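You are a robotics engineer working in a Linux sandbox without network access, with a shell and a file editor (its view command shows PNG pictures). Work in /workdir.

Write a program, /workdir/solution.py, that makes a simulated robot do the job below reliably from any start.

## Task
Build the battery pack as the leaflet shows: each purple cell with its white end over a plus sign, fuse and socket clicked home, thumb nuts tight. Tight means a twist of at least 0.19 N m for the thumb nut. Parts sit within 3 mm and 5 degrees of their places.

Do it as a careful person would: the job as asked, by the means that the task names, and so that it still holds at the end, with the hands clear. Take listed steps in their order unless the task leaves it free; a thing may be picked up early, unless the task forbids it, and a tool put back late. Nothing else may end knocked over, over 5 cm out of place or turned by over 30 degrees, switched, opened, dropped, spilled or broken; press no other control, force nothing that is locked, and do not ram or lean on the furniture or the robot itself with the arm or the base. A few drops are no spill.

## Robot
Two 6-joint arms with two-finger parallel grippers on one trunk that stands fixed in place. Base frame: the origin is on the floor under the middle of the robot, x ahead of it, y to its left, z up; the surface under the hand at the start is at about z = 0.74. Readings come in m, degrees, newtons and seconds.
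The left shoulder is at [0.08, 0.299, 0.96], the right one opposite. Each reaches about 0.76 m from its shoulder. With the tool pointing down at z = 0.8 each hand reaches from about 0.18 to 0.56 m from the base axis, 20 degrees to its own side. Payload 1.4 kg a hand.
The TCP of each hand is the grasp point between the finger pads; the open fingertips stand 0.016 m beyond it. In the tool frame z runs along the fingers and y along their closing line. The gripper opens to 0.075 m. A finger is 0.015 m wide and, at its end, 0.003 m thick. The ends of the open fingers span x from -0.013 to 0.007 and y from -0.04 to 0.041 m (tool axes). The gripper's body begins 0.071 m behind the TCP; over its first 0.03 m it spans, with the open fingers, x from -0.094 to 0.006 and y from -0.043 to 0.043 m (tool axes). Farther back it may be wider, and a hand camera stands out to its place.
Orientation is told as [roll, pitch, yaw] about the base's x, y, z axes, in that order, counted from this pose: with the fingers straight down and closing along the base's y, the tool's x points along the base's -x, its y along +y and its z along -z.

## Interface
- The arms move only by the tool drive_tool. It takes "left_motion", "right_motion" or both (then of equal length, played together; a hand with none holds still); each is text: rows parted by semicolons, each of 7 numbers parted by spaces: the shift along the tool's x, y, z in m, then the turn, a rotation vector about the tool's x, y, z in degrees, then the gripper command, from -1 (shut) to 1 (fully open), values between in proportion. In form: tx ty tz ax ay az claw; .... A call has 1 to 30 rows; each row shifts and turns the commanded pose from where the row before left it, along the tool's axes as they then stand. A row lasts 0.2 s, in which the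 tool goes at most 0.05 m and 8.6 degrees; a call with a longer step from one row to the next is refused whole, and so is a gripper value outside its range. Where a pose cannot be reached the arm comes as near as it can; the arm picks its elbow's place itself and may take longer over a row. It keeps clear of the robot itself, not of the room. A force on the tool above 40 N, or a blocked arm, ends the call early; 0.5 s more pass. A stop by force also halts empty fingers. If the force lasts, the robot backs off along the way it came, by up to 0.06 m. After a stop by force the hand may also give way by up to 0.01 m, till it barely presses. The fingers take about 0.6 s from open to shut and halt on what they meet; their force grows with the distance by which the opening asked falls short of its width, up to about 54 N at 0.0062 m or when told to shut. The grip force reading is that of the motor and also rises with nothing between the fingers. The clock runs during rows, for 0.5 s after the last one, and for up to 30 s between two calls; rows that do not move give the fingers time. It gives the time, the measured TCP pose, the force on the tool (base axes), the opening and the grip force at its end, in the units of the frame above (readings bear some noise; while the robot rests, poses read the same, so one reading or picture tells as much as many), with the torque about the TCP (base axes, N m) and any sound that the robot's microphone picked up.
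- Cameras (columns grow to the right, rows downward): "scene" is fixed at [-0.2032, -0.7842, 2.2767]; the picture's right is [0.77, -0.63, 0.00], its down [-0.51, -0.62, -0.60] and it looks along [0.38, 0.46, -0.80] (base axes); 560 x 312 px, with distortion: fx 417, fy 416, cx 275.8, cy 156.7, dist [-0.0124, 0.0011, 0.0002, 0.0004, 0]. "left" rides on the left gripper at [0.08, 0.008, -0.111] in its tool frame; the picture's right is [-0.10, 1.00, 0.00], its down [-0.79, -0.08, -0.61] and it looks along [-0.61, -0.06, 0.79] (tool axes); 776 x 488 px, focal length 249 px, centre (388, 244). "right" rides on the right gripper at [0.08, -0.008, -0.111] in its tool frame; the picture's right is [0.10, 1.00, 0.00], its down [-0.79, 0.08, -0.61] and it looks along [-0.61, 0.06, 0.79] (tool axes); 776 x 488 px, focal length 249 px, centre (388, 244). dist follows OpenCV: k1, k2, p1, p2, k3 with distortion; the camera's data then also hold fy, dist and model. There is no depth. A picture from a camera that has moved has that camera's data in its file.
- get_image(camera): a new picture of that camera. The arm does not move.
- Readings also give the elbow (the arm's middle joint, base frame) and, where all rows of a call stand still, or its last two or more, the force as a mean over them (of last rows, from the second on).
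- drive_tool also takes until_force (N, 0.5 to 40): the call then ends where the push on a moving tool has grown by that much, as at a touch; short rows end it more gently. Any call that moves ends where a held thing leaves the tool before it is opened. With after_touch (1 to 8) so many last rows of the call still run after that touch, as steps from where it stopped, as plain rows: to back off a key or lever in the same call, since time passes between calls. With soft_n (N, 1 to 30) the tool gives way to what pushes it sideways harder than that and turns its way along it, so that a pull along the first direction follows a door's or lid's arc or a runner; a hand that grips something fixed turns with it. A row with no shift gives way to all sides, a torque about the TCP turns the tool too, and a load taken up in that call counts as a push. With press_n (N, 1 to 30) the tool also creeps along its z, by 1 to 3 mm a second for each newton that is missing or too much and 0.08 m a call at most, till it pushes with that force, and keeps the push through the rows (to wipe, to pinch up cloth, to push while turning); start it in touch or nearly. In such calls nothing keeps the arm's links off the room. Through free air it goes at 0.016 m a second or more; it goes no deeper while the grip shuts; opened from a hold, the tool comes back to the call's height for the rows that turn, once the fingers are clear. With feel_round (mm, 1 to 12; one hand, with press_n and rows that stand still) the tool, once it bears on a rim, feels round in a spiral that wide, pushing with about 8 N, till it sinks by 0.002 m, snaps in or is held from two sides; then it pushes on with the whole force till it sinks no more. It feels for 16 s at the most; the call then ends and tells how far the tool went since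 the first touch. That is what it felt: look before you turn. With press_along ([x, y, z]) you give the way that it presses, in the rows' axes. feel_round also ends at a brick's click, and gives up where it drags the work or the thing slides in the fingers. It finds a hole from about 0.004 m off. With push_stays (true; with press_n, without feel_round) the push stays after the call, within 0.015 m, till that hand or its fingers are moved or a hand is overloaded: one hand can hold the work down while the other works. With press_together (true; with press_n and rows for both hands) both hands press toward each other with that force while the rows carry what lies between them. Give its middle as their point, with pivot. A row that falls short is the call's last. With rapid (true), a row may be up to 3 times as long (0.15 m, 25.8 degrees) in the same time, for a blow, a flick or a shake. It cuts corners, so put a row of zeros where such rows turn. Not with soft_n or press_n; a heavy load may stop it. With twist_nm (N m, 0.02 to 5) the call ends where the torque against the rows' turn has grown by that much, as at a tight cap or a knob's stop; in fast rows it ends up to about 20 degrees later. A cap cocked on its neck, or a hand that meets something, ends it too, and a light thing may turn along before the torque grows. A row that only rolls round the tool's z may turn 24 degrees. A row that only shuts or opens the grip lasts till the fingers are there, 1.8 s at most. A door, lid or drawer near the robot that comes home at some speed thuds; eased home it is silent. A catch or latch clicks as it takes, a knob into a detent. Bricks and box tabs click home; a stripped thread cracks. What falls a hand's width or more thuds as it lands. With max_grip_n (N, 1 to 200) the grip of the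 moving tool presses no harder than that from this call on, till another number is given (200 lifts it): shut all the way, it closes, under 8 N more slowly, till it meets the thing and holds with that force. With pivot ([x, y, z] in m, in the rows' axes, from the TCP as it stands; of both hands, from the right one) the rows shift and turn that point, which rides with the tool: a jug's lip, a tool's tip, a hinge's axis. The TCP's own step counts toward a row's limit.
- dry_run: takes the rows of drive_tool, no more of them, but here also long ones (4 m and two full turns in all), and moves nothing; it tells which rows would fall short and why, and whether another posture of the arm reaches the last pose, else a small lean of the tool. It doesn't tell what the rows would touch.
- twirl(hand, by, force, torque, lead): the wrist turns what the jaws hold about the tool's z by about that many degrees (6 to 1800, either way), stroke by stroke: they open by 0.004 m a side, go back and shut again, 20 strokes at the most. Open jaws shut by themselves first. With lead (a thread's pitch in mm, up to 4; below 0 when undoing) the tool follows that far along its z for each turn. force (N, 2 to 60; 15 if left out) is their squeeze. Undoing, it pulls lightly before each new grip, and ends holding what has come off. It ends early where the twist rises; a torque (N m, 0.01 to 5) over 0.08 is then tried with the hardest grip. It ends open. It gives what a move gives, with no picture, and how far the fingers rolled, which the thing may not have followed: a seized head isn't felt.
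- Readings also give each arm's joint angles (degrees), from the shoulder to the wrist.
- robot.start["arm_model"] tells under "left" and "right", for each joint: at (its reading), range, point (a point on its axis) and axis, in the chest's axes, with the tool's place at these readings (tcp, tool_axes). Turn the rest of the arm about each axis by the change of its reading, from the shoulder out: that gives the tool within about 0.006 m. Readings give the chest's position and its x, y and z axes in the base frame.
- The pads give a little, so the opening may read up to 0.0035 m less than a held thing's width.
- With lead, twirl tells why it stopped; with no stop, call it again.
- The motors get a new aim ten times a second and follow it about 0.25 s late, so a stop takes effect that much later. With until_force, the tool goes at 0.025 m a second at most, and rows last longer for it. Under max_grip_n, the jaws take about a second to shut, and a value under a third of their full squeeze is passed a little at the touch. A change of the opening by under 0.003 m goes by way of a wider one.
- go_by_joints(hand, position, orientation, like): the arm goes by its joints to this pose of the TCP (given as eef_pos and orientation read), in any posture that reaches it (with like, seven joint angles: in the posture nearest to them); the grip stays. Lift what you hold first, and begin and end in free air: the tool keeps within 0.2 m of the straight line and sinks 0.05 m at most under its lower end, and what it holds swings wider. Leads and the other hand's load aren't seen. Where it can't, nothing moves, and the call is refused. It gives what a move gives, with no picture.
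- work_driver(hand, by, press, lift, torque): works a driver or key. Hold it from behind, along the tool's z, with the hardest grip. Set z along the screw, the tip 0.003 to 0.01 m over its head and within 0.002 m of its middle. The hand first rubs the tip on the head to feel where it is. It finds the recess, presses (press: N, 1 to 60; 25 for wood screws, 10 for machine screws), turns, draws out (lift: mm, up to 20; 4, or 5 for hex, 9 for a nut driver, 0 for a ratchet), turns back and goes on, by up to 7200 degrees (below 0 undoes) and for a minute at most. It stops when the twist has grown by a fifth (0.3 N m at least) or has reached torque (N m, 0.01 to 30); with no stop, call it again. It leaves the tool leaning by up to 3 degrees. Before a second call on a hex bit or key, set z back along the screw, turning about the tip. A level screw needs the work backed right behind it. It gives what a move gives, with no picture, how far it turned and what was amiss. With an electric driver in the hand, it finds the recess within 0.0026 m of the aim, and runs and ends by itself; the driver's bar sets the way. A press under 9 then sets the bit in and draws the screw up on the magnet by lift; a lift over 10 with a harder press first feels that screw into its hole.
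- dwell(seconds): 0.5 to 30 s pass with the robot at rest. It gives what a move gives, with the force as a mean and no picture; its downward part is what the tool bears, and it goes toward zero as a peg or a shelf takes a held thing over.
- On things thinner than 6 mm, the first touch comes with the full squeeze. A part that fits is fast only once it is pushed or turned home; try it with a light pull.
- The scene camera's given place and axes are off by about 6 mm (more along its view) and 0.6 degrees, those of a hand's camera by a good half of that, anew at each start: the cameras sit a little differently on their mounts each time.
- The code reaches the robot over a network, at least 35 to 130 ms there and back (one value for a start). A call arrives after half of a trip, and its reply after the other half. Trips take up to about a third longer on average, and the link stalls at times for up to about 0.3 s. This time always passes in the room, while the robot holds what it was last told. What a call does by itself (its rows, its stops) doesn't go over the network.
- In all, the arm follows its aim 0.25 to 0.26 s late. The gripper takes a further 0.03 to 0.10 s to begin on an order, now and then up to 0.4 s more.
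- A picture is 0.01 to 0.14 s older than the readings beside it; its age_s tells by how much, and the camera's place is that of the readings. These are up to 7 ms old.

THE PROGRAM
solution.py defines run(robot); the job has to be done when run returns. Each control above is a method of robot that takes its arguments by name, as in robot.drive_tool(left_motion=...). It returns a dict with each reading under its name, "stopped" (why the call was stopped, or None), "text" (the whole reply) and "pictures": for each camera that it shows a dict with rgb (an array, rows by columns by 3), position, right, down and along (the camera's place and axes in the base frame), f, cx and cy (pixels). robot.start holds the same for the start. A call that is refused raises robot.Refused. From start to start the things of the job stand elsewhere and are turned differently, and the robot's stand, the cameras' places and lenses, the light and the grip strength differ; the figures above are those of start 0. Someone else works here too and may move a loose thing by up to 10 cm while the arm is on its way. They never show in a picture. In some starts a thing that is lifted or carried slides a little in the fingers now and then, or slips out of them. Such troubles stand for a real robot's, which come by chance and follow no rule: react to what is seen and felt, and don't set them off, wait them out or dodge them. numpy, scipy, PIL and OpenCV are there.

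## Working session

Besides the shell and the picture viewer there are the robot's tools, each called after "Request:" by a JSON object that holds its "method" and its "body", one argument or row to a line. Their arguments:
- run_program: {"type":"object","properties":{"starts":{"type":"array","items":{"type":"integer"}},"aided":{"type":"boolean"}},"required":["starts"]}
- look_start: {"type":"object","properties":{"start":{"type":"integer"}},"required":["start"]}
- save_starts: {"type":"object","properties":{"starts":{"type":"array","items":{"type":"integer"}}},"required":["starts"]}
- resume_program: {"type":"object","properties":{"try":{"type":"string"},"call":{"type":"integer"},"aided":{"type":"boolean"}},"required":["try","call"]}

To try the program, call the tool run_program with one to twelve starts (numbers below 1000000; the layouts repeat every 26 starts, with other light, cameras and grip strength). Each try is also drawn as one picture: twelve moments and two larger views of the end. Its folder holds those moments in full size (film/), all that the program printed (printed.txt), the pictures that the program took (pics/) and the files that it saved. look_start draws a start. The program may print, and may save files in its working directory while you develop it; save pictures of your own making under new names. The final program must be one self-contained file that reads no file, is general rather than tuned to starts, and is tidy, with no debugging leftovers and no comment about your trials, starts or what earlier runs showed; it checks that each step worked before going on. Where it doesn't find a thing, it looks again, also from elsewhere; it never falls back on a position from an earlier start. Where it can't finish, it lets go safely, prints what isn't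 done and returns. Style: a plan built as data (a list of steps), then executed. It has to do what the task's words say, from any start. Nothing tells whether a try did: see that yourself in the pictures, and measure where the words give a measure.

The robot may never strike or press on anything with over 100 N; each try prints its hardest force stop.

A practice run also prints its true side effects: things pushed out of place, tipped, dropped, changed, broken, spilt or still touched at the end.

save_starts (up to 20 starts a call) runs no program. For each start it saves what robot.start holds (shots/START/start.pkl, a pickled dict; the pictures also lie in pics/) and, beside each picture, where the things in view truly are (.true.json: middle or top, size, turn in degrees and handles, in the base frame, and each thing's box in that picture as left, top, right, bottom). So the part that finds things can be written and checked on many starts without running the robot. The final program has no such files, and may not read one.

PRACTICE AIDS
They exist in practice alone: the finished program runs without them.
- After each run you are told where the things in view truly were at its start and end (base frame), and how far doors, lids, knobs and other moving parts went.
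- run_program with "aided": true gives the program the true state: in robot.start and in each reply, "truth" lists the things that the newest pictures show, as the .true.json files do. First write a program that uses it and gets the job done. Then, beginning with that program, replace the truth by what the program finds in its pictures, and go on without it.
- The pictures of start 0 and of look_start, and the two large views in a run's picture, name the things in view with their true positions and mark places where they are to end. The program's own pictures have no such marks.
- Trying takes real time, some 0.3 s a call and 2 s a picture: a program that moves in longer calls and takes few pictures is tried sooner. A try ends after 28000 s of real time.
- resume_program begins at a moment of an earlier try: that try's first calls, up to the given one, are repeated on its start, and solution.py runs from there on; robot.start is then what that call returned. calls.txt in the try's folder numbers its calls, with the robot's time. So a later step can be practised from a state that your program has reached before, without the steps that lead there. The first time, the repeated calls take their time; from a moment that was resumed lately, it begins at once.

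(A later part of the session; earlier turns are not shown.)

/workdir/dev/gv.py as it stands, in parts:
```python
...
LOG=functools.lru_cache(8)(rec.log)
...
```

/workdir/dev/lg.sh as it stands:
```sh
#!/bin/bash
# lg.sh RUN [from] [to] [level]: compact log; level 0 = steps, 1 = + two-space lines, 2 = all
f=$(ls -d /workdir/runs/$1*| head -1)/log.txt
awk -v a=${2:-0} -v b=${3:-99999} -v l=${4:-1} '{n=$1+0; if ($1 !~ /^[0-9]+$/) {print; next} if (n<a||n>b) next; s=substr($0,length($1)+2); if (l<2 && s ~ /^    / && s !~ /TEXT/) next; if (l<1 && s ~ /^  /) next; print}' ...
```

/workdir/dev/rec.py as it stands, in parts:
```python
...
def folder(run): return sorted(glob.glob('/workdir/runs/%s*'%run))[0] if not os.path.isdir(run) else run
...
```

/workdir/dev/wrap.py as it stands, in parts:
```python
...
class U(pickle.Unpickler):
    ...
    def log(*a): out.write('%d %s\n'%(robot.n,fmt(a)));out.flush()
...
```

```bash
cd /workdir/dev; cat src/j_plan.py
```

```text
from i_survey import *  # dev

# ---------------------------------------------------------------- choosing grasps

TAKING_MARGINS = (7.0, 4.5, 2.5)
LEAVING_MARGINS = (4.0, 2.2, 1.3)
REGRASP_COST = 3.5
SQUEEZE_COST = 10.0
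THIN = 6.0
LIFT, HOVER = 45.0, 30.0
# The fingers point down by at least this share of their length.
STEEPEST = 0.45
HAND_OUTPOSTS = np.vstack([grid((-5.5, 5.5), 0, TIP), grid(-98, (-45, 45), -54), grid(99, (-20, 20), -100)])
Grasps = collections.namedtuple("Grasps", "tools widths costs")


class Crowded(Trouble):
    """A thing can't be taken where it lies."""


def spread(a, b, points):
    """How far the points get apart at most, in two poses: along the bench, and in height."""
    apart = apply(a, points) - apply(b, points)
    return np.hypot(apart[:, 0], apart[:, 1]).max(), np.abs(apart[:, 2]).max()


def same_way_round(kind, at, like):
    """The pose, with a round thing turned about its axis to be most like the other pose."""
    if kind.spin is None:
        return at
    options = at @ turn(kind.spin, np.arange(0, 360, 0.5))
    return options[(options * like)[:, :3, :3].sum((1, 2)).argmax()]


@functools.lru_cache(maxsize=None)
def grasps_of(kind):
    """The ways to hold a kind of thing: tool poses in its frame, each with the width held and a cost."""
    tilts = np.arange(0, 360, 5 if kind.size.max() < 40 else 7.5)
    corner = 4 * np.minimum(np.abs(np.sin(np.radians(tilts))), np.abs(np.cos(np.radians(tilts))))
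    tools, widths, costs = [], [], []
    for (axis, width, depth, points, cost), sign, shallow in itertools.product(kind.holds, (1, -1), (0, 1.7)):
        y, z = sign * axis, np.roll(axis, 1)
        facing = pose(axes=np.array([np.cross(y, z), y, z]).T) @ turn(Y, tilts)
        facing[:, :3, 3] = facing[:, :3, 2] * (depth - shallow - corner - TIP)[:, None]
        hand = hand_points(width + 4)[::3, :3]
        for point in points:
            own = shift(*point) @ facing
            inside = (hand @ own[:, :3, :3].transpose(0, 2, 1) + own[:, None, :3, 3]).reshape(-1, 3)
            own = own[kind.body.distance(inside).reshape(len(own), -1).min(1) > 1]
            off_middle = np.linalg.norm(point) / (0.3 * kind.size.max() + 10)
            tools.append(own)
            widths += [width] * len(own)
            costs += [0.5 * shallow + off_middle ** 2 + cost] * len(own)
    return Grasps(np.concatenate(tools), np.array(widths), np.array(costs))


@functools.lru_cache(maxsize=None)
def lying_grasps(kind):
    """For each way that a thing can lie: which grasps keep the hand clear of the bench."""
    grasps = grasps_of(kind)
    tools = kind.all_rests[:, None] @ grasps.tools
    clear = tools[..., 2, 2] < -STEEPEST
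    for width in set(grasps.widths):
        points, some = hand_points(width + 2 * TAKING_MARGINS[-1]), grasps.widths == width
        clear[:, some] &= (tools[:, some, 2, :3] @ points[:, :3].T + tools[:, some, 2, 3:] - points[:, 3]).min(-1) > 0.2
    return clear


@functools.lru_cache(maxsize=None)
def fingertip_grasps():
    """The ways to put the lowest edge of the shut fingertips on the origin."""
    turns = grid(range(-180, 180, 10), (0, 10, 20, 30, 40, 50, 56, 62), (0, -60, 60))
    tools = np.array([tool_pose((0, 0, 0), yaw, forward) @ turn(Z, roll) for yaw, forward, roll in turns])
    tools = np.array([tool @ shift(*np.clip(8 * tool[2, :2], -1, 1) * (5.5, 2.7), -TIP) for tool in tools])
    return Grasps(tools, np.zeros(len(tools)), np.abs(turns[:, 2]) / 60)


def away(tool):
    """The way up, per mm of height, that keeps each finger in its own plane and leads away from the stand."""
    body = apply(tool, HAND_HULL)
    nearest = body[body[:, 2] < STAND_TOP, 0].min(initial=tool[0, 3] - 20)
    way = Z + X * np.clip((STAND_X + 30 - nearest) / 40, 0, 0.9)
    way -= tool[:3, 1] * (way @ tool[:3, 1])
    return way / max(way[2], 0.8 * np.linalg.norm(way))


def effort(scene, arm, tools):
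    """What it costs to work with the tool there, and to see it; infinite where the arm can't, or can't lift from there."""
    def beyond(value, scale):
        return (np.maximum(value, 0) / scale) ** 2

    costs = np.full(tools.shape[:-2], np.inf, np.float32)
    lowest = (tools[..., 2, :3] @ HAND_OUTPOSTS.T).min(-1) + tools[..., 2, 3]
    possible = (tools[..., 2, 2] < -STEEPEST) & (lowest > 0.5)
    joints = arm.joints_for(tools[possible])
    reached = arm.model.slack(joints) > 2.5
    possible[possible], joints = reached, joints[reached]
    tools = tools[possible]
    room = np.minimum(arm.model.slack(joints), arm.model.slack(arm.joints_for(shift(z=LIFT) @ tools)) + 4)
    tilt = np.degrees(np.arccos(np.minimum(-tools[:, 2, 2], 1)))
    eyes, tips = (tools @ arm.mount)[:, :3, 3], (tools @ shift(z=TIP))[:, :3, 3]
    by_stand, near = np.full(len(tools), np.inf), tips[:, 0] < STAND_X + 150
    by_stand[near] = stand_room(arm, joints[near])
    cost = (beyond(32 - joints[:, 2], 11) + beyond(14 - room, 9) + beyond(tilt, 45) + beyond(14 - by_stand, 6)
            + beyond(0.5 - unit(eyes - tips)[:, 2], 0.25) + np.minimum(beyond(behind_stand(eyes + 30 * Z, tips) + 10, 12), 12)
            + np.minimum(beyond(12 - scene.wrist_room(arm, joints), 8), 25))
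    costs[possible] = np.where((room > 2.5) & (by_stand > 1), cost, np.inf)
    return costs


def crowding(room):
    return np.where(room > 0.2, (np.maximum(3 - room, 0) / 1.6) ** 2, np.inf)


class Station:
    """Poses in which a thing may be taken or left, and the cost of that by arm, pose and grasp.

    Till it has been checked, a cost counts only what is in the way of the fingers' corners.
    The things in `skip` aren't in the way, and all others are `leeway` mm farther off than they seem.
    `care` tells how much an awkward posture counts."""

    def __init__(self, scene, arms, grasps, poses, costs, margins, skip=(), usable=None, leeway=0.0, care=1.0):
        self.scene, self.grasps, self.poses, self.margins = scene, grasps, np.array(poses), margins
        self.skip, self.leeway, self.checked = skip, leeway, {}
        self.costs = np.full((len(arms), len(poses), len(grasps.costs)), np.inf, np.float32)
        for a, arm in enumerate(arms):
            chosen = np.arange(len(grasps.costs)) if usable is None else np.flatnonzero(usable[a])
            for p in np.array_split(np.arange(len(poses)), len(poses) * len(chosen) // 50000 + 1):
                tools = self.poses[p, None] @ grasps.tools[chosen]
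                self.costs[a][np.ix_(p, chosen)] = care * effort(scene, arm, tools) + np.array(costs)[p, None]
        self.crowding = np.zeros(self.costs.shape[1:], np.float32)
        for width in set(grasps.widths) if usable is None else ():
            p, g = np.nonzero(np.isfinite(self.costs).any(0) & (grasps.widths == width))
            corners = hand_points(width + 2 * margins[-1])[-FINGER_CORNERS:]
            room = scene.clearance(self.poses[p] @ grasps.tools[g], corners, skip, 3) + leeway
            self.crowding[p, g] = np.where(room > -2, np.minimum(crowding(room), SQUEEZE_COST), np.inf)
        self.costs += self.crowding
        self.least = self.costs.min(1)

    def tightness(self, tool, width):
        """The cost of the things that crowd the hand at a grasp, and the opening at which it is least.

        At the worst, the hand makes do with less room than it should have."""
        frames = np.array([shift(*height * away(tool)) @ tool for height in (0, 7, 16, 30)])
        widest, best = self.margins[0], (np.inf, width + 2 * self.margins[-1])
        for margin in np.minimum(self.margins, (FULL_GAP - width) / 2):
            points = hand_points(width + 2 * margin)
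            room = self.scene.clearance(frames, points, self.skip, 4).min() + self.leeway
            best = min(best, (float(crowding(room)) + (widest - margin) ** 2 / widest / 4, width + 2 * margin))
            if room > 3 or room < -8:
                return best
        if best[0] == np.inf and room > -5:
            room = self.scene.clearance(frames, points * (1, 1, 1, 0.3), self.skip, 4).min() + self.leeway
            return SQUEEZE_COST + float(crowding(room)), width + 2 * margin
        return best

    def check(self, p, g):
        """Counts in what crowds the hand. Tells whether that was new."""
        if (p, g) in self.checked:
            return False
        cost, self.checked[p, g] = self.tightness(self.poses[p] @ self.grasps.tools[g], self.grasps.widths[g])
        self.costs[:, p, g] += max(cost - self.crowding[p, g], 0) if cost < np.inf else cost
        self.least[:, g] = self.costs[:, :, g].min(1)
        return True

    def check_best(self, a, g):
        """Checks poses till the best one for that arm and grasp is known. Tells whether anything was new."""
        fresh = False
        while np.isfinite(self.least[a, g]) and self.check(self.costs[a, :, g].argmin(), g):
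            fresh = True
        return fresh


def cheapest(costs):
    return np.unravel_index(costs.argmin(), costs.shape)


def best_grasp(*stations, among=True):
    """The least cost of a grasp that suits all the stations, with its arm and number."""
    while True:
        costs = np.where(among, sum(station.least for station in stations) + stations[0].grasps.costs, np.inf)
        a, g = cheapest(costs)
        if costs[a, g] == np.inf or not any(station.check_best(a, g) for station in stations):
            return costs[a, g], a, g


def set_down(scene, thing):
    """A thing's pose, moved onto the ground if it is seen a little above or in it."""
    kind = thing.kind
    gap = apply(thing.pose, kind.body.corners)[:, 2].min() - scene.ground(thing.place)
    lowered = shift(z=-max(gap, -4)) @ thing.pose
    if gap < 0 or gap < 5.5 and lies_level(thing) and (gap < 2.5 or all(
            other.distance(apply(lowered, kind.skin[:, :3])).min() > -1 for other in scene.things if other is not thing)):
        return lowered
    return thing.pose


def lies_on(scene, upper, lower):
    """Whether a thing may lie or lean on another one that is near it."""
    def propped(thing):
        gap = apply(thing.pose, thing.kind.body.corners)[:, 2].min() - scene.ground(thing.place)
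        return gap > 8 or not lies_level(thing, 0.09)

    return propped(upper) and (upper.place[2] > lower.place[2] + 4 or not propped(lower))


class Source(Station):
    """The ways to take a thing. Fingers that close on it askew turn it on the bench, or tip a plate.

    A grasp costs more if the thing would be hidden from the camera; after a failure, if it is like those tried."""

    def __init__(self, scene, arms, thing):
        kind, self.thing, self.eye = thing.kind, thing, arms[0].mount[:3, 3]
        thing.pose = set_down(scene, thing)
        hemmed_in = any(other.kind in (CASE, TRAY) and other.distance([thing.place * [1, 1, 0] + 3 * Z])[0] < 2
                        for other in scene.things)
        if kind in PLATES:
            angles = np.arange(-35, 36, 7)
            skewed = thing.pose @ shift(z=12) @ turn(Y, angles) @ shift(z=-12)
        else:
            angles = np.zeros(1) if kind is NUT or hemmed_in or kind.size.max() > 100 else np.arange(-24, 25, 12)
            skewed = shift(*thing.place) @ turn(Z, angles) @ shift(*-thing.place) @ thing.pose
        spins = np.array([UPRIGHT]) if kind.spin is None else kind.twins
        self.skews = np.repeat(angles, len(spins))
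        super().__init__(scene, arms, grasps_of(kind), (skewed[:, None] @ spins).reshape(-1, 4, 4),
                         (self.skews / 10) ** 2 + np.abs(self.skews) / 10, TAKING_MARGINS, [thing])
        if kind in PLATES:
            self.costs[:, np.outer(self.skews != 0, self.grasps.widths > THIN)] = np.inf
        if thing.failures:
            self.costs += thing.failures * np.random.default_rng(thing.failures).random(len(self.grasps.costs))
            for tool in thing.tried:
                likeness = np.einsum("pij,gjk,ik->pg", self.poses[:, :3, :3], self.grasps.tools[:, :3, :3], tool[:3, :3])
                self.costs += 1.5 * np.maximum(likeness - 2, 0)
        self.least = self.costs.min(1)

    def tightness(self, tool, width):
        cost, opening = super().tightness(tool, width)
        sight = np.linspace(apply(tool, (0, 0, TIP - 8)), apply(tool, self.eye) + HOVER * away(tool), 60)[4:]
        return cost + 4 * (self.scene.clearance(UPRIGHT, np.c_[sight, np.zeros(56)], [self.thing], 2)[0] < 1), opening

    def check(self, p, g):
        self.skip = () if self.skews[p] else [self.thing]
        return super().check(p, g)


class Target(Station):
    """The ways to leave a thing in its seat. A grasp costs more if it suits none of the better ways in."""

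    def __init__(self, scene, arms, grasps, seat, skip, leeway=0.0):
        super().__init__(scene, arms, grasps, *seat.options(), LEAVING_MARGINS, skip, None, leeway, 2.0 if seat.push else 1.0)
        self.seat = seat
        if len(seat.ways) > 1:
            starts = np.array([[seat.stops(at, way[:1])[0] for at in self.poses] for way in seat.ways])
            handicaps = np.array([[seat.handicap(way)] for way in seat.ways])
            for arm, costs in zip(arms, self.costs):
                p, g = np.nonzero(np.isfinite(costs))
                efforts = effort(scene, arm, starts[:, p] @ grasps.tools[g]) / 2
                efforts[-1] = np.minimum(efforts[-1], 10)
                costs[p, g] += (efforts + handicaps).min(0)
            self.least = self.costs.min(1)


class Move:
    """An arm takes a thing and leaves it: in its seat or, if that can't be done with one grasp, at a spare place."""

    def __init__(self, arms, source, a, g, spare=None):
        p = source.costs[a, :, g].argmin()
        self.arm, self.thing, self.spare = arms[a], source.thing, spare
        self.grasp, self.width, self.opening = source.grasps.tools[g], source.grasps.widths[g], source.checked[p, g]
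        self.turned, self.askew = inv(self.thing.pose) @ source.poses[p], source.skews[p] != 0
        log("  move", self.thing.kind.name, self.thing.place.round(), self.arm.side, "w", self.width, "open", self.opening, "skew", source.skews[p], "cost", source.least[a, g], "joints", self.arm.joints_for(source.poses[p] @ self.grasp).round(), "direct" if spare is None else spare[:3, 3].round())  # dev


def spare_places(scene, thing, now, near, count=800):
    """Poses on bare bench, clear of all things, in which the thing can be left; and their costs.

    In most it lies at rest. In some it is tipped much as it is now, and will tumble over."""
    kind, random = thing.kind, np.random.default_rng(len(scene.things) + int(thing.place[0]))
    cells = np.argwhere(scene.bare > 16) * scene.area.step + scene.area.low
    cells = cells[(cells[:, 0] < 600) & (np.linalg.norm(cells - near[:2], axis=1) < 450)]
    tumbling = now @ turn(np.eye(3)[kind.size.argmax()], np.array([-22, 22]))
    ways, others = np.r_[kind.all_rests, tumbling, [now]], len(kind.all_rests) - 1
    ways[:, :2, 3], ways[:, 2, 3] = 0, -(ways[:, 2, :3] @ kind.body.corners.T).min(1)
    chosen = random.choice(len(ways), 6 * count, p=unit(np.r_[3.0, np.ones(others), 0.6, 0.6, 0.9]) ** 2)
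    poses = turn(Z, random.uniform(0, 360, len(chosen))) @ ways[chosen]
    poses[:, :2, 3] += random.choice(np.vstack([cells, thing.place[:2]]), len(chosen))
    corners = np.c_[grid(*kind.body.bounds.T), np.zeros(8)]
    skin = np.vstack([corners, kind.skin[::len(kind.skin) // 25 + 1]])
    world = skin[:, :3] @ poses[:, :3, :3].transpose(0, 2, 1) + poses[:, None, :3, 3]
    good = np.flatnonzero(scene.bare[scene.area.cells(world)].min(1) > 8)
    for other in scene.things:
        if other is not thing:
            good = good[other.distance(world[good].reshape(-1, 3)).reshape(-1, len(skin)).min(1) > 16]
    good = good[:count]
    costs = np.r_[0, np.full(others, 2.5), 15, 15, 18][chosen[good]]
    return poses[good], costs + np.linalg.norm(poses[good, :2, 3] - near[:2], axis=1) / 500


def plan_relay(scene, arms, source, target, limit):
    """A move to a spare place from which the thing gets on to the target, if there is one that costs less than the limit.

    Where no place leads there, one that turns the thing the right way up will do."""
    thing, grasps, seat = source.thing, source.grasps, target and target.seat
    poses, costs = spare_places(scene, thing, thing.pose, (thing.place + seat.place) / 2 if seat else thing.place)
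    usable = source.least + grasps.costs < best_grasp(source)[0] + 1
    for station, lying in itertools.product(filter(None, (source, target)), lying_grasps(thing.kind)):
        least = np.where(lying, station.least + grasps.costs, np.inf)
        usable |= least < least.min() + 5
    if not (len(poses) and usable.any()):
        return None
    spare, some = Station(scene, arms, grasps, poses, costs, TAKING_MARGINS, [thing], usable), np.flatnonzero(usable.any(0))
    tipped = np.linalg.norm(poses[:, 2, :3] - (seat.pose if seat else thing.kind.rests[0])[2, :3], axis=1)
    while True:
        there = spare.costs[..., some] + (source.least + grasps.costs)[:, None, some]
        onward = spare.costs[..., some] + ((target.least if seat else 0 * usable) + grasps.costs)[:, None, some]
        costs = there.min((0, 2)) + np.minimum(onward.min((0, 2)), 40 + 20 * tipped) + REGRASP_COST
        p = costs.argmin()
        if costs[p] >= limit:
            return None
        (a1, g1), (a2, g2) = ((a, some[g]) for a, g in (cheapest(there[:, p]), cheapest(onward[:, p])))
        goes_on = seat and np.isfinite(onward[a2, p].min())
        if not (source.check_best(a1, g1) or spare.check(p, g1)
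                or goes_on and (target.check_best(a2, g2) or spare.check(p, g2))):
            log("  relay", costs[p], "then", arms[a2].side, spare.costs[a2, p, g2], "usable", len(some))  # dev
            return Move(arms, source, a1, g1, poses[p])


def plan_perch(scene, arms, source, housing):
    """A plate that lies flat can't be taken by its edge. This move lays it across the walls, where fingers get under it."""
    kind, grasps = source.thing.kind, source.grasps
    poses = [housing @ shift(x, -95, 32.3) @ turn(Z, yaw) @ turn(Y, 90) for x in (-25, 25) for yaw in (80, 100, 260, 280)]
    costs = [best_grasp(Source(scene, arms, Thing(kind, at)), among=grasps.widths < THIN)[0] for at in poses]
    perch = Station(scene, arms, grasps, np.concatenate(np.array(poses)[:, None] @ kind.twins),
                    np.repeat(costs, len(kind.twins)), LEAVING_MARGINS, [source.thing], leeway=0.7)
    cost, a, g = best_grasp(source, perch)
    log("  perch", cost, np.round(costs, 1).tolist())  # dev
    return cost < np.inf and Move(arms, source, a, g, perch.poses[perch.costs[a, :, g].argmin()])


def plan_move(scene, arms, things, seat=None):
    """The next move that takes one of the things toward the seat; without a seat, one out of the way."""
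    kind, sources, direct = things[0].kind, [], (np.inf,)
    target = seat and Target(scene, arms, grasps_of(kind), seat, things)
    last = best_grasp(target)[0] if seat else 0.0
    if last == np.inf:
        raise Trouble("no hand can leave the %s in its place" % kind.name)
    for thing in things:
        sources.append(Source(scene, arms, thing))
        if seat:
            direct = min(direct, (*best_grasp(sources[-1], target), sources[-1]), key=lambda option: option[0])
        if direct[0] < last + 1.5:
            break
    first, source = min(((best_grasp(source)[0], source) for source in sources), key=lambda option: option[0])
    log("  plan first", first, "last", last, "direct", direct[0])  # dev
    if first == np.inf:
        raise Crowded("no hand can take the %s" % kind.name)
    flat = seat and kind in PLATES and best_grasp(source, among=source.grasps.widths < THIN)[0] == np.inf
    relay = (flat and plan_perch(scene, arms, source, seat.housing)
             or direct[0] > first + last + REGRASP_COST and plan_relay(scene, arms, source, target, direct[0]))
    if not relay and direct[0] == np.inf:
        raise Trouble("no grasp takes the %s to its place" % kind.name)
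    return relay or Move(arms, direct[3], *direct[1:3])


class Seat:
    """Where a part belongs, and how it gets there.

    entry: the height over the seat from which it can touch the housing. throat: the height below which nothing
    can hold it up any more. drops: where it may be let go, as (y, z) from the seat. leans: the angles by which
    its far side may then be up, about the pivot. ways: each lists stops on the way in, as (x, y, z, degrees
    about x, degrees about y) from the seat; some lie beyond a wall, which then guides the part.
    jam: how far short of its last stop it may be held up. wiggles: how widely it is then moved round, try by try.
    righting: the height at which it is pushed upright, if it would stay leaning.
    push: the force with which it is felt in; without one it is lowered. snaps: it has to click home.
    thread: how far it is then screwed down."""

    def __init__(self, housing, name, kind, place, yaw=0.0, entry=15.0, throat=5.0, drops=((0, 0),), leans=(0,),
                 pivot=(0, 0, 0), ways=(), jam=4.5, wiggles=(3.5, 5.5), righting=0.0, push=0.0, snaps=False, thread=0.0):
        self.name, self.kind, self.pose = name, kind, housing @ shift(*place) @ turn(Z, yaw)
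        self.housing, self.place, self.axes = housing, self.pose[:3, 3], housing[:3, :3]
        self.entry, self.throat, self.drops, self.leans, self.pivot = entry, throat, drops, leans, np.array(pivot, float)
        self.ways, self.failed = (*ways, ((0, 0, entry + 5, 0, 0), (0, 0, 0, 0, 0))), []
        self.jam, self.wiggles, self.righting = jam, wiggles, righting
        self.push, self.snaps, self.thread = push, snaps, thread

    def handicap(self, way):
        """A way costs more each time that it has failed. The last one, straight down, is a makeshift."""
        return 4.0 * self.failed.count(way) + 7.0 * (way is self.ways[-1])

    @property
    def lenience(self):
        """After failures, a part that is lowered may seem so much higher than it should; the pictures may be off."""
        return 0.0 if self.push else 1.5 * min(len(self.failed), 2)

    def options(self):
        """The poses in which the part may be let go, and their costs."""
        poses, costs = [], []
        for (aside, drop), lean in itertools.product(self.drops, self.leans):
            leaning = shift(*self.pivot) @ turn(Y, -lean) @ shift(*-self.pivot)
            poses.append(shift(*self.axes @ (0, aside, drop)) @ self.pose @ leaning @ self.kind.twins)
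            costs += [abs(aside) / 4 + drop / 5 + (lean / 6) ** 2] * len(self.kind.twins)
        return np.concatenate(poses), costs

    def stops(self, release, way):
        """The part's poses on a way in, for one pose to let it go in. A way that has failed swings wider."""
        above, swing = release[2, 3] - self.place[2], 1.45 if way in self.failed else 1.0
        return np.array([nudged(release, np.r_[self.axes @ (swing * x, swing * y, max(z - above, 0)), self.axes[:, :2] @ np.radians(tips)])
                         for x, y, z, *tips in way])

    def home(self, at):
        """The seat's pose that is most like a pose of the part."""
        options = self.pose @ self.kind.twins
        return same_way_round(self.kind, options[np.linalg.norm(rotvec(options @ inv(at)), axis=1).argmin()], at)

    def miss(self, at):
        """How far a pose of the part is from the seat at most: along the bench, and in height."""
        return spread(at, self.home(at), self.kind.body.corners)

    def holds(self, at):
        sideways, height = self.miss(at)
        return sideways < 5.5 and height < min(self.throat - 1, 2.6 + self.kind.size.max() / 65)
```

```bash
cd /workdir/dev; W=170 ./lg.sh 037_start13 106 380 2 | grep -v "peck\|settle" | head -120; cat t8.py; cat fe.py
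```

```text
106 DROPPED fuse at [469 -442 106] housing [415 -193 2]
106 TROUBLE the right arm was stopped on its way: PRACTICE DROP
119 match fuse 0.00 -> [0.85] [-2.8 -52.8 12 -1 36.8 -171.3]
125 match fuse 0.85 -> [0.81] [0.2 -1.7 -1.5 1.7 -0.4 0.2]
125 plan first 0.13 last 0.37 direct 3.27
125 move fuse [466 -496 15] right w 26.20 open 40.20 skew 0 cost 0.68 joints [-18 45 79 45 26 63] direct
128 hover 0.66 0.99 52 [-0.9 1.5 0.5 -0.1 0 0.4]
131 down [0.7 0.1 0.4 0.1 0.1 0.3] [-1.2 0.1 1 ]
132 gap 24.70 of 26.20
133 ways [0.30000001192092896] 0
136 housing 0.80 700 1 err [0 0 -0.5 0 0.1 0 ]
136 held [0.57, 0.56, 0.56] 0 45 [-1.3 -0.1 0.7 0.1 0.5 -0.1] [-0.8 -0.1 0 0 0.3 -0.1] gap 24.70
136 line-up 1.69 0.87 release [0 0 4 0 0 0] 34.20
139 housing 0.81 700 1 err [0.2 -0.2 -0.2 -0.2 0.3 0 ]
139 held [0.54, 0.54, 0.53] 0 44 [-0.2 0 0.3 0 0.3 -0.1] [0.1 0 -0.1 0 0.1 0 ] gap 24.70
139 line-up 0.61 0.57 release [0 0 4 0 0 0] 34.20
142 down 8.00 [0.8 0.2 -0.3 0 0 -0.3] [0.8 0.6 1 ]
143 down 4.00 [0.5 1.5 1.9 0.9 0 -0.5] [-1 1.3 2.3]
144 down 0.00 [0.3 1.8 1.8 0.9 -0.1 -0.4] [-1 0.6 1.7]
145 TEXT None | ['the right tool went since the first touch: [0.0001, 0.0003, -0.0019]']
145 felt 0 [2.1 0.8 10.6]
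146 housing 0.75 700 1 err [0.5 -3.4 -2.7 -0.8 0.1 0 ]
146 held [0.54, 0.52, 0.55] 0 44 [0.6 -0.1 0.2 0.1 0 -0.2] [0.6 0 0.1 0 -0.1 -0.1] gap 24.70
146 inserted 0.42 4.00 [-0.1 3.3 -3.7 -0.6 -0.3 1 ]
147 ways [0.30000001192092896] 1
151 housing 0.80 700 1 err [0.5 -1 -0.9 0 0 0 ]
151 held [0.5, 0.54, 0.54] 1 46 [-1 0 0.8 0 0.4 0 ] [-0.5 0 0 0 0.1 0 ] gap 24.70
151 line-up 1.41 0.85 release [0 0 4 0 0 0] 34.20
154 housing 0.79 700 1 err [0.4 -2 -1.1 0.1 0 -0.1]
154 held [0.57, 0.57, 0.56] 0 44 [-0.1 0 0.1 0 0.2 0 ] [0 0 -0.1 0 0 0 ] gap 24.70
154 line-up 0.73 0.54 release [0 0 4 0 0 0] 34.20
160 TEXT None | ['the right tool went since the first touch: [-0.0026, 0.0066, -0.0034]']
160 felt 0 [0.2 1.2 5.9]
161 housing 0.73 700 1 err [-1.4 -1.2 -2 -0.6 0.3 0.1]
161 held [0.58, 0.53, 0.63] 0 45 [1.3 0 1 -0.1 -0.1 0.1] [1.7 0 0.4 -0.1 -0.2 0.1] gap 24.70
161 inserted -0.32 4.00 [-1.5 8.6 -5 -2.9 -1.9 0.2]
162 ways [0.30000001192092896] 2
166 housing 0.81 700 1 err [-0.4 -1.7 -0.3 -0.2 -0.2 -0.2]
166 held [0.56, 0.58, 0.59] 1 45 [-2 -0.1 0.1 0 0.4 0 ] [-1.8 0 -0.3 0 0.2 0 ] gap 24.70
166 line-up 0.92 1.33 release [0 0 4 0 0 0] 34.20
170 TEXT None | ['the right tool went since the first touch: [-0.0023, 0.0025, 0.0007]']
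170 felt 0 [-1 2.1 8.4]
171 housing 0.73 700 1 err [-0.2 -3.8 -2.7 -0.6 -0.2 0 ]
171 held [0.51, 0.51, 0.51] 1 45 [0.2 0 0.9 0 0.2 0.1] [0.6 0 0.2 0 -0.1 0 ] gap 24.70
171 inserted 3.52 4.00 [-4.5 4.6 -0.9 -2.5 -0.8 -1 ]
172 ways [0.30000001192092896] 3
176 housing 0.82 700 1 err [-0.7 -1.2 -0.5 0 -0.1 -0.1]
176 held [0.54, 0.58, 0.54] 1 45 [-0.8 0 0.4 0 0.3 0 ] [-0.5 0 -0.1 0 0.1 0 ] gap 24.70
176 line-up 1.19 0.62 release [0 0 4 0 0 0] 34.20
179 housing 0.81 700 1 err [-1 -1.5 -0.7 -0.1 -0.3 -0.1]
179 held [0.55, 0.55, 0.55] 1 44 [-0.2 0 0.1 0 0.3 0 ] [0 0 -0.1 0 0 0 ] gap 24.70
179 line-up 0.77 0.16 release [0 0 4 0 0 0] 34.20
206 TEXT None | ['the right tool went since the first touch: [-0.0002, 0.0028, -0.0013]']
206 felt 0 [0.5 0.7 7.9]
207 housing 0.71 700 1 err [0.3 -3 -2.1 -0.9 -0.3 -0.1]
207 held [0.57, 0.57, 0.35] 1 45 [0.8 0 -0.3 0.2 0.2 -0.3] [0.5 0 0 0 -0.1 0 ] gap 24.70
207 inserted 0.41 4.00 [6.1 5.7 -3.8 -0.8 0.7 -2.4]
208 TROUBLE the fuse does not go in
213 held [0.79, 0.8, 0.82] 1 46 [0.2 -0.1 1.1 0.1 0.5 -0.1] [0.6 0 0.3 0 0.3 -0.1] gap 24.70
223 match fuse 0.81 -> [0.17, 0.83] [19.4 -22.6 -10.2 -76 32.6 -0.1]
223 plan first 3.40 last 0.37 direct inf
223 relay 21.67 then right 4.79 usable 65
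223 move fuse [549 -293 4] right w 26.20 open 31.20 skew 0 cost 3.22 joints [-13 59 69 45 -35 103] [290 -530 4]
227 hover 0.92 0.88 84 [0.9 -0.4 0.4 0 0 0 ]
232 down [-0.1 0.6 0.2 0.1 0 0.3] [-2.1 -0.4 1.2]
233 gap 24.80 of 26.20
237 held [0.73, 0.73, 0.75] 0 60 [-1.4 0.1 2.4 0 0 0 ] [0.1 0 0.3 0 0 0 ] gap 24.80
240 plan first 2.27 last 0.37 direct 12.27
240 move fuse [290 -530 4] right w 26.20 open 40.20 skew 0 cost 6.20 joints [-24 25 136 -12 40 45] direct
243 hover 0.81 0.78 65 [2.4 -2.5 -0.3 0 0 -0.4]
246 down [0.5 -0.2 0.5 0 -0.1 -0.2] [-0.3 -0.7 1.3]
247 gap 24.50 of 26.20
248 ways [0.4000000059604645] 4
252 housing 0.70 515 1 err [-0.7 0.6 -1.3 0.2 -0.3 0 ]
252 held [0.47, 0.21, 0.32, 0.35, 0.33, 0.41, 0.31] 0 43 [-0.2 0.1 -2 0 0 0 ] [-1 0.1 -0.7 0 0 0.1] gap 24.50
252 line-up 3.85 0.38 release [0 0 6 0 0 -0] 34.20
255 housing 0.73 521 1 err [-0.6 1.1 -0.8 0.3 -0.3 0.1]
255 held [0.51, 0.51, 0.5] 0 43 [0.7 0 -1.3 0 -0.1 0 ] [-0.1 0 -0.1 0 -0.1 0 ] gap 24.50
255 line-up 0.39 1.19 release [0 0 6 0 0 -0] 34.20
258 down 6.66 [0.4 0 -0.7 0 0.1 0 ] [-0.5 -0.7 0.7]
259 down 3.33 [0.2 -0.1 0.1 0 0.2 0 ] [-0.8 -0.5 2.3]
260 down 0.00 [-0.3 -1.6 1.5 -0.6 0.2 0.2] [-0.1 -0.3 2 ]
261 TEXT None | ['the right tool went since the first touch: [0.0014, -0.0007, -0.0018]']
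261 felt 0 [-5.5 -6 9 ]
262 housing 0.69 521 1 err [0.3 3.8 -3.6 0.9 -0.2 -0.1]
262 held [0.66, 0.66, 0.67] 0 43 [0.7 0 -1.4 0 -0.4 0 ] [-0.1 0 -0.2 0 -0.3 0 ] gap 24.50
262 inserted 5.88 6.00 [-0.4 -2.4 -0.6 0.7 2 -1.7]
263 ways [0.4000000059604645] 5
267 housing 0.61 538 1 err [-1.1 3 8.5 -1.4 0.6 -0.2]
267 held [0.65, 0.64, 0.64] 0 43 [0.7 0 -1.2 0 -0.4 0 ] [0 0 0 0 -0.1 0 ] gap 24.50
267 line-up 3.32 10.60 release [0 0 6 0 0 -0] 28.80
272 housing 0.69 556 1 err [0.7 1.9 -0.9 -0.3 0.5 0 ]
272 held [0.53, 0.52, 0.52] 0 43 [0.9 0.1 -1.2 0 0 0 ] [0.1 0 0 0 0.2 0 ] gap 24.50
272 line-up 2.03 11.21 release [0 0 6 0 0 -0] 34.20
275 housing 0.73 527 1 err [0.6 -0.1 -0.8 0 0.5 -0.2]
275 held [0.45, 0.26, 0.31, 0.47, 0.41, 0.47, 0.44] 0 43 [0.7 0 -1.1 0 0 0 ] [0 0 0.2 0 0.3 0 ] gap 24.50
275 line-up 2.05 0.71 release [0 0 6 0 0 -0] 34.20
278 housing 0.73 526 1 err [0.8 -0.6 -0.9 0.1 0.5 -0.2]
278 held [0.55, 0.29, 0.55] 0 43 [0.5 0 -0.8 0 0.1 0 ] [-0.1 0 0.1 0 0 0 ] gap 24.50
278 line-up 0.74 0.45 release [0 0 6 0 0 -0] 34.20
305 TEXT None | ['the right tool went since the first touch: [-0.006, 0.0073, -0.0025]']
305 felt 0 [4 5.9 12.7]
306 housing 0.71 547 1 err [-0.6 0.9 -3.2 0.8 -0.1 -0.5]
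306 held [0.53, 0.53, 0.54] 0 45 [1.7 0 -1.7 0 0.1 0 ] [0.6 0 0 0 0 0 ] gap 24.50
306 inserted 6.40 6.00 [0.4 5.7 0.2 1.5 -0.5 0.7]
307 ways [0.4000000059604645] 6
311 housing 0.71 516 1 err [-0.8 1.6 -0.8 0.1 -0.2 0.1]
311 held [0.58, 0.58, 0.61] 1 43 [0.2 0 -1.7 0 -0.5 -0.1] [-0.6 0 -0.3 0 -0.4 0 ] gap 24.50
311 line-up 1.62 1.69 release [0 0 6 0 0 -0] 34.20
314 housing 0.72 524 1 err [-0.8 1.6 -0.8 0.2 -0.3 0.1]
314 held [0.53, 0.52, 0.47] 0 43 [1.1 0 -2.3 0 -1 0 ] [-0.1 0 -0.2 0 -0.4 0 ] gap 24.50
314 line-up 0.92 1.07 release [0 0 6 0 0 -0] 28.80
341 TEXT None | ['the right tool went since the first touch: [-0.0044, 0.003, -0.0029]']
341 felt 0 [1.8 -6.7 5.9]
342 housing 0.69 537 1 err [-2.1 3.9 -2.3 0.7 -0.1 0 ]
342 held [0.51, 0.53, 0.55] 1 45 [1.8 0 -1.8 0 0.1 0 ] [0.7 0 0.4 0 0.7 0 ] gap 24.50
342 inserted 6.40 6.00 [3.3 5.6 0.2 1.4 -0.3 1.2]
343 ways [0.4000000059604645] 7
347 housing 0.73 520 1 err [-0.3 0.2 -0.7 0.1 -0.2 -0.2]
347 held [0.46, 0.46, 0.4, 0.35, 0.33, 0.46, 0.31] 1 43 [0.7 0 -2.6 0 -1 0 ] [-0.6 0 -0.4 0 -0.6 0 ] gap 24.50
from gv import *
import glob,os,collections,re
name=sys.argv[1];key=name
for run in sorted(os.path.basename(p) for p in glob.glob('/workdir/runs/0[23]*_*')):
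    if run<'028' or run.startswith(('032','035')): continue
    try: w=load_state(states(run)[-1]);L=LOG(run)
    except Exception as e: continue
    lines=open(folder(run)+'/log.txt').read().split('\n');step='';ev=[]
    for l in lines:
        if '=====' in l: step=l.split('=====')[1].split(' t ')[0].strip()
        if step==name and ' felt ' in l: ev.append((int(l.split()[0]),l.split()[2]))
    if not ev: continue
    def tr(n):
        while not any(key in t['name'] for t in L[n][2].get('truth') or []): n-=1
        t=[t for t in L[n][2]['truth'] if key in t['name']][0];return np.r_[np.array(t['centre'])*1e3-[0,0,740],t.get('yaw',0),t.get('tilt',0)]
    try: end=tr(len(L)-1)
    except Exception: continue
    if run=='033_start13' and name=='fuse': end=np.array([395.7,-256.6,27,-90,0])
    print(run,'end',end,'yawH %.1f'%heading(w.housing.pose[:3,0]))
    for n,c in ev:
        a,b=tr(n-1)-end,tr(n)-end;a[3]=(a[3]+90)%180-90;b[3]=(b[3]+90)%180-90
        print('   ',n,c,a,b,'%.0fs'%(L[n][2]['clock']-L[n-1][2]['clock']),L[n][1].get('feel_round'),'gap',L[n][2][('left' if 'left_motion' in L[n][1] else 'right')+'_finger_gap'])
"""python fe.py runs-prefix: all feel_round calls: part, duration, way gone, height before (inserted) """
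import rec,sys,re,glob,numpy as np
for d in sorted(sum([glob.glob('/workdir/runs/%s*'%a) for a in sys.argv[2:]],[])):
    run=d.split('/')[-1]
    try: lines=open(d+'/log.txt').read().split('\n');L=rec.log(run)
    except Exception: continue
    n0=int(lines[0].split()[0]) if 'resume' in open(d+'/calls.txt').read() else 0
    part=None;out=[]
    for i,l in enumerate(lines):
        if '=====' in l: part=l.split('=====')[1].split(' t ')[0].strip()
        if ' felt ' in l and part and re.search(sys.argv[1],part):
            n=int(l.split()[0])-n0
            while L[n][0]!='drive_tool' or 'feel_round' not in L[n][1]: n-=1
            dt=L[n][2]['clock']-L[n-1][2]['clock'];t=L[n][2]['text'];m=re.search(r'first touch: \[(.*?)\]',t)
            ins=next((x for x in lines[i:i+5] if 'inserted' in x),'? ? ?').split()
            why=[x for x in t.split('\n') if not x.startswith(("stops so far","left_","right_","chest","clock","left joints","right joints","the right tool went","the left tool went"))]
            out.append('%s %d %.0fs %s rise %s %s'%(part[:6],n+n0,dt,np.round(np.array(eval(m.group(1)))*1e3,1).tolist() if m else '',ins[2][:4],' '.join(why)[:40]))
    if out: print(run,' | '.join(out))
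```

```bash
cd /workdir/dev; cat > t9.py <<'E'
"""python t9.py RUN from to name ref(x,y,z): truth at each call relative to ref, with log lines of pecks"""
from gv import *
run,a,b,key=sys.argv[1],int(sys.argv[2]),int(sys.argv[3]),sys.argv[4];ref=np.array(eval(sys.argv[5]))
L=LOG(run);lines={}
for l in open(folder(run)+'/log.txt'):
    p=l.split()
    if p and p[0].isdigit() and len(p)>1 and p[1] in('peck','felt','down','line-up','inserted'): lines[int(p[0])]=' '.join(p[1:])[:70]
for n in range(a,b):
    if n in lines:
        t=[t for t in L[n][2].get('truth') or [] if key in t['name']]
        t=min(t,key=lambda t:np.linalg.norm(np.array(t['centre'])*1e3-[0,0,740]-ref),default=None)
        print(n,(np.array(t['centre'])*1e3-[0,0,740]-ref).round(1) if t else None,t and t.get('yaw'),t and t.get('tilt'),lines[n])
E
python t9.py 037_start13 136 208 fuse "(395.7,-256.6,27)"; sed -n 1,206p src/e_parts.py | grep -n -i "fuse\|socket" 
```

```text
136 [ 0.3  1.6 15. ] -89.0 1 line-up 1.69 0.87 release [0. 0. 4. 0. 0. 0.] 34.20
139 [ 1.3  3.6 15. ] -90.0 1 line-up 0.61 0.57 release [0. 0. 4. 0. 0. 0.] 34.20
142 [ 1.3  3.6 11. ] -90.0 1 down 8.00 [ 0.8 0.2 -0.3 0. -0. -0.3] [0.8 0.6 1. ]
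143 [ 1.3  5.6 10. ] -90.0 1 down 4.00 [ 0.5 1.5 1.9 0.9 0. -0.5] [-1. 1.3 2.3]
144 [0.3 5.6 6. ] -90.0 1 down 0.00 [ 0.3 1.8 1.8 0.9 -0.1 -0.4] [-1. 0.6 1.7]
145 [ 0.3  5.6 -1. ] -89.0 1 felt 0 [ 2.1 0.8 10.6]
146 [ 0.3  5.6 -1. ] -89.0 1 inserted 0.42 4.00 [-0.1 3.3 -3.7 -0.6 -0.3 1. ]
151 [ 0.3  3.6 16. ] -89.0 1 line-up 1.41 0.85 release [0. 0. 4. 0. 0. 0.] 34.20
154 [ 0.3  3.6 15. ] -90.0 1 line-up 0.73 0.54 release [0. 0. 4. 0. 0. 0.] 34.20
159 [0.3 5.6 4. ] -90.0 1 peck 0 [-0.4 2.4 -2.4] [-1.9 1.6 0.8]
160 [-1.7 10.6 -2. ] -90.0 4 felt 0 [0.2 1.2 5.9]
161 [-1.7 10.6 -2. ] -90.0 4 inserted -0.32 4.00 [-1.5 8.6 -5. -2.9 -1.9 0.2]
166 [-0.7  2.6 14. ] -90.0 1 line-up 0.92 1.33 release [0. 0. 4. 0. 0. 0.] 34.20
169 [-2.7  5.6  2. ] -90.0 1 peck 0 [-0.6 3. -2.1] [-1.2 0.9 2.1]
170 [-4.7  6.6  2. ] -91.0 3 felt 0 [-1. 2.1 8.4]
171 [-4.7  6.6  2. ] -91.0 3 inserted 3.52 4.00 [-4.5 4.6 -0.9 -2.5 -0.8 -1. ]
176 [ 0.3  3.6 16. ] -90.0 0 line-up 1.19 0.62 release [0. 0. 4. 0. 0. 0.] 34.20
179 [ 0.3  2.6 16. ] -90.0 0 line-up 0.77 0.16 release [0. 0. 4. 0. 0. 0.] 34.20
184 [1.3 5.6 1. ] -90.0 1 peck 0 [-0.4 2.2 -0.7] [-3.7 -0.9 8. ]
185 [1.3 5.6 1. ] -90.0 1 peck 1 [-0.3 2.8 -1.1] [-2.3 -1.9 8.6]
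186 [1.3 5.6 1. ] -90.0 1 peck 2 [ 0.2 0.6 -1. ] [-2.3 -0.2 7.1]
187 [3.3 5.6 1. ] -90.0 1 peck 3 [ 2.1 2.7 -1. ] [ 0.9 -3.7 9.4]
188 [0.3 5.6 1. ] -90.0 0 peck 4 [-0.7 1.4 -1.2] [-1.2 -1.4 7.1]
189 [2.3 5.6 1. ] -90.0 1 peck 5 [ 1.4 0.8 -0.8] [-2.8 0.6 7. ]
190 [2.3 6.6 0. ] -91.0 0 peck 6 [ 0.5 3.3 -1.4] [-1.6 -0.7 7.4]
191 [0.3 5.6 1. ] -90.0 1 peck 7 [-1.2 0.1 -1. ] [-0.9 -0.3 6.8]
192 [5.3 5.6 1. ] -90.0 0 peck 8 [ 3.4 2.5 -0.9] [-0.9 -1.3 6.6]
193 [0.3 6.6 1. ] -90.0 0 peck 9 [-1.3 1.9 -1.2] [-0.9 -0.1 8.1]
194 [1.3 5.6 2. ] -90.0 1 peck 10 [ 0.3 0. -0.6] [-3.2 0.7 7.4]
195 [4.3 7.6 1. ] -90.0 0 peck 11 [ 2.3 4. -0.9] [-1.2 -0.8 7. ]
196 [-1.7  5.6  1. ] -90.0 1 peck 12 [-2.9 0.6 -1.2] [-1.8 -0.5 8.5]
197 [4.3 5.6 1. ] -90.0 0 peck 13 [ 3.2 1.1 -1.1] [-0.9 -0.2 6.9]
198 [0.3 7.6 1. ] -90.0 0 peck 14 [-1.2 4.3 -1.6] [-2.3 -1.2 9.5]
199 [1.3 5.6 1. ] -90.0 1 peck 15 [-0.1 0. -1.1] [-2.1 1.2 6.6]
200 [5.3 6.6 1. ] -91.0 0 peck 16 [ 4.1 3.5 -1.3] [-2.4 -2.1 7.7]
201 [-0.7  6.6  1. ] -90.0 0 peck 17 [-2.3 1.7 -1.5] [-0.2 -1.3 7.1]
202 [2.3 5.6 2. ] -90.0 1 peck 18 [ 1.3 0.1 -0.8] [-3.1 0.6 7.4]
203 [2.3 7.6 1. ] -91.0 0 peck 19 [ 0.5 4.2 -1.3] [-1.3 -1.5 10.3]
204 [-1.7  5.6  2. ] -90.0 1 peck 20 [-3.1 -0. -0.8] [0.7 0.6 7.5]
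205 [6.3 5.6 1. ] -91.0 1 peck 21 [ 4.5 2. -1. ] [ 0.2 -2.7 6.9]
206 [ 6.3  7.6 -1. ] -92.0 1 felt 0 [0.5 0.7 7.9]
207 [ 6.3  7.6 -1. ] -92.0 1 inserted 0.41 4.00 [ 6.1 5.7 -3.8 -0.8 0.7 -2.4]
156:FUSE = Kind(
157:    "fuse",
164:SOCKET = Kind(
165:    "socket",
```

```bash
cd /workdir/dev; cat src/d_hand.py
```

```text
from b_arm import *  # dev
from c_vision import *  # dev

# ---------------------------------------------------------------- the hand

# Friction leaves each joint so many degrees behind its aim.
DEAD_BANDS = np.array([0.05, 0.3, 0.1, 0.5, 0.45, 0.5])
MOST_LAG = 1.6
FULL_GAP = 75.0
TIP = 16.0
# Sections of a finger: tool z, front x, outer and inner face counted from half the gap.
FINGER_SECTIONS = ((TIP, -5.4, 2.74, 0.13), (2, -18, 5.24, 0.13), (-11, -29.8, 7.63, 0.96),
                   (-40, -56.4, 19.84, 2.88), (-54, -72, 28, 3.0))
FINGER_BACK = 5.65
FINGER_CORNERS = 16
HAND_HULL = np.vstack([grid((-95, 8), (-43, 43), (-58, -80, -100)), grid((-78, 7), (-48, 48), -60),
                       grid(95, (-20, 20), (-104, -132))])


class Trouble(Exception):
    """A step went wrong."""


class Blocked(Trouble):
    """An arm has no free way."""


class Stuck(Exception):
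    """Trying again won't help."""


def hand_shape(gap):
    solids = [box((-94, 3), (-42, 42), (-66, -85), "hand", 0),
              box((-80, -7), (-39, 39), (-85, -104), "hand", 0),
              rod(2, (-43, 0), 31, (-100, -210), "hand", 0)]
    for side in (1, -1):
        for k in range(4):
            corners = [(x, side * (gap / 2 + y), z) for z, front, outer, inner in FINGER_SECTIONS[k:k + 2]
                       for x, y in ((front, inner), (FINGER_BACK, inner), (FINGER_BACK, outer), (front, inner + 1.5))]
            edges = [(0, 4), (2, 6)] * (k < 3) + [(0, 1), (1, 2), (2, 3), (3, 0)] * (k == 0)
            solids.append(hull(corners, "hand", edges, 1.5))
        solids.append(box((-80, 7), (0, side * (gap / 2 + 29)), (-54, -72), "hand", 0))
    return Shape(solids)


@functools.lru_cache(maxsize=64)
def hand_points(gap):
    """Points on the hand and its camera, the fingers' corners last; a fourth column has the room that each needs."""
    points = [grid(np.linspace(-95, 8, 6), np.linspace(-43, 43, 5), (-58, -100)),
              grid((-78, -35, 7), (-gap / 2 - 29, gap / 2 + 29), (-54, -72)),
              grid((70, 95), (-20, 0, 20), (-104, -132)), grid((20, 45), (-15, 15), -116),
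              grid((-75, -43, -11), (-31, 0, 31), (-140, -190))]
    corners = []
    for side in (1, -1):
        rings = [[(x, side * (gap / 2 + y), z) for x, y in (
            (front, inner), (FINGER_BACK, inner), (FINGER_BACK, outer), (front / 2, 0.8 * outer), (front, inner + 1.5))]
            for z, front, outer, inner in FINGER_SECTIONS]
        corners += [np.array(ring)[[2, 4]] for ring in rings[:4]]
        points += [rings[0], along(*rings[0][:2], 2.5)[0], along(rings[0][2], rings[0][4], 2.5)[0]]
        for step, lower, upper in zip((2.5, 4, 8, 12), rings, rings[1:]):
            points += [along(a, b, step)[0] for a, b in zip(lower, upper)]
    points = np.vstack(points + corners)
    return np.c_[points, 0.04 * np.hypot(points[:, 0], points[:, 2] - TIP)]


def reported_camera(picture):
    axes = Rotation.from_matrix(np.array([picture[k] for k in ("right", "down", "along")]).T).as_matrix()
    return pose(np.array(picture["position"]) * 1000 - BENCH_Z * Z, axes)


class Arm:
    """One arm. Its poses are true poses: the readings, corrected by the calibration.

    goal: where the joints are meant to be. aim: what the motors are told for that. drag: on which side of its
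    dead band each joint is, from -1 to 1. lag: what else keeps them off their aim. error: the move that takes
    the scene to where this arm, as it stands, sees it."""

    def __init__(self, robot, side):
        self.robot, self.side = robot, side
        self.sign = 1 if side == "left" else -1
        self.model = Kinematics(robot.start, side)
        self.offsets, self.give, self.base = np.zeros(6), USUAL_GIVE, np.eye(4)
        self.clicks = 0
        self.read(robot.start)
        self.told_mount = inv(self.model.forward(self.joints)) @ reported_camera(robot.start["pictures"][side])
        self.mount, self.balance, self.sharpness = self.told_mount, np.ones(3, np.float32), 1.0
        self.goal, self.aim, self.drag, self.lag = self.joints, self.joints, np.zeros(6), np.zeros(6)
        self.error = np.eye(4)
        self.opening, self.astray = FULL_GAP, False

    def read(self, reply):
        name = self.side + "_"
        axes = Rotation.from_euler("xyz", reply[name + "orientation"], degrees=True).as_matrix()
        told = pose(np.array(reply[name + "eef_pos"]) * 1000 - BENCH_Z * Z, axes) @ POINTING_DOWN
        self.joints = self.model.inverse(told)
        self.gap = reply[name + "finger_gap"] * 1000
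        self.force = np.array(reply[name + "wrist_force"])
        self.moment = np.array(reply[name + "moment"])
        self.stopped = reply["stopped"] or ("out of reach" if "out of reach" in reply["text"] else None)
        self.clicks += "snap" in reply["text"] or "click" in reply["text"]
        extra = [l for l in reply["text"].split("\n") if not l.startswith(("stops so far", "left_", "right_", "chest", "clock", "left joints allow", "right joints allow"))]  # dev
        if self.stopped or extra: log("    TEXT", self.stopped, "|", extra)  # dev

    def tool_at(self, joints):
        return self.base @ self.model.forward(joints + self.offsets + self.give * self.model.weight_torques(joints))

    def joints_for(self, tools):
        joints = self.model.inverse(inv(self.base) @ tools) - self.offsets
        return joints - self.give * self.model.weight_torques(joints)

    @property
    def tool(self):
        return self.tool_at(self.joints)

    @property
    def meant(self):
        return self.tool_at(self.goal)

    def send(self, aims, **options):
        """Plays one row for each joint aim. Tells whether they all ran."""
        tools = self.model.forward(np.vstack([self.aim, aims]))
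        claw = np.clip(2 * self.opening / FULL_GAP - 1, -1, 1)
        rows = [" ".join(f"{v:.6f}" for v in (*step[:3, 3] / 1000, *np.degrees(rotvec(step)), claw))
                for step in inv(tools[:-1]) @ tools[1:]]
        for first in range(0, len(rows), 30):
            motion = {self.side + "_motion": "; ".join(rows[first:first + 30])}
            try:
                self.read(self.robot.drive_tool(**motion, **options))
            except self.robot.Refused as refusal:
                self.stopped, self.lag = str(refusal), np.zeros(6)
                log("REFUSED", refusal)  # dev
            if self.stopped or "press_n" in options:
                self.goal, self.aim, self.drag, self.astray = self.joints, self.joints, np.zeros(6), True
                return False
        self.aim = aims[-1]
        return True

    def play(self, goals, **options):
        """Takes the joints through one goal a row, aiming beyond each by their dead bands."""
        aims, side = [], self.drag
        for goal in goals:
            side = np.clip(side + (goal - self.goal) / 0.08, -1, 1)
            self.goal, self.drag = goal, self.drag + np.clip(side - self.drag, -0.7, 0.7)
            aims.append(goal + self.lag + DEAD_BANDS * self.drag)
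        return self.send(aims, **options)

    def get_bearings(self):
        """Rows are steps from the last aim. After a stop, this sets that aim anew; the hand must be in free air."""
        tool = self.model.forward(self.joints)
        angles = Rotation.from_matrix((tool @ POINTING_DOWN)[:3, :3]).as_euler("xyz", degrees=True)
        aim = self.joints
        with contextlib.suppress(self.robot.Refused):
            self.read(self.robot.go_by_joints(hand=self.side, orientation=angles.tolist(),
                                              position=((tool[:3, 3] + BENCH_Z * Z) / 1000).tolist()))
            self.goal, self.aim, self.drag, self.astray = aim, aim, np.zeros(6), False

    def follow(self, waypoints, pace=30.0, **options):
        """Goes through joint waypoints, at some `pace` mm a row at most, starting and ending smoothly."""
        corners = np.vstack([self.goal, waypoints])
        fine = np.vstack([np.linspace(a, b, 8, endpoint=False) for a, b in zip(corners, corners[1:])] + [corners[-1]])
        tools = self.model.forward(fine)
        steps = inv(tools[:-1]) @ tools[1:]
        turns = np.degrees(Rotation.from_matrix(steps[:, :3, :3]).magnitude())
        rows = np.maximum(np.linalg.norm(steps[:, :3, 3], axis=1) / pace, turns / min(7.5, pace / 3))
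        rows = np.r_[0, np.cumsum(rows + 1e-9)]
        count = int(np.ceil(rows[-1])) + 4
        speeds = np.minimum(1, (np.minimum(np.arange(count), np.arange(count)[::-1]) + 0.5) / 3.5)
        marks = np.cumsum(speeds) / speeds.sum() * rows[-1]
        return self.play(np.array([np.interp(marks, rows, column) for column in fine.T]).T, **options)

    def glide(self, target, pace=8.0, **options):
        """Goes straight to a tool pose."""
        start = self.meant
        tools = [nudged(start, share * difference(target, start)) for share in np.linspace(0.1, 1, 10)]
        return self.follow(self.model.clip(self.joints_for(np.array(tools))), pace, **options)

    def learn_lag(self, trust):
        """After a free move: notes how far the joints stay from their goal."""
        if np.abs(self.goal - self.joints).max() < 1.5 * MOST_LAG:
            self.lag = np.clip(self.lag + trust * (self.goal - self.joints), -MOST_LAG, MOST_LAG)

    def bear_down(self, force, slides=np.zeros((3, 3)), **options):
        """Presses straight down, and slides along a way meanwhile if told to; the rows' axes are those of the readings."""
        here, below = self.model.forward(self.joints_for(np.array([self.tool, shift(z=-5) @ self.tool])))
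        joints = self.joints_for(np.array([shift(*slide) @ self.tool for slide in slides]))
        self.send(self.aim + joints - joints[0], press_n=force,
                  press_along=unit((inv(here) @ below)[:3, 3]).tolist(), **options)

    def grip(self, opening, **options):
        self.opening = opening
        return self.send([self.aim], **options)

    def look(self):
        picture = self.robot.get_image(camera=self.side)["pictures"][self.side]
        view = View(picture, None)
        view.arm, view.gap = self, self.gap
        view.joints = self.model.inverse(reported_camera(picture) @ inv(self.told_mount))
        self.situate(view)
        return view

    def situate(self, view):
        view.camera = self.tool_at(view.joints) @ self.mount
        view.balance = self.balance
        view.riders = [(hand_shape(view.gap), inv(self.mount))]
```

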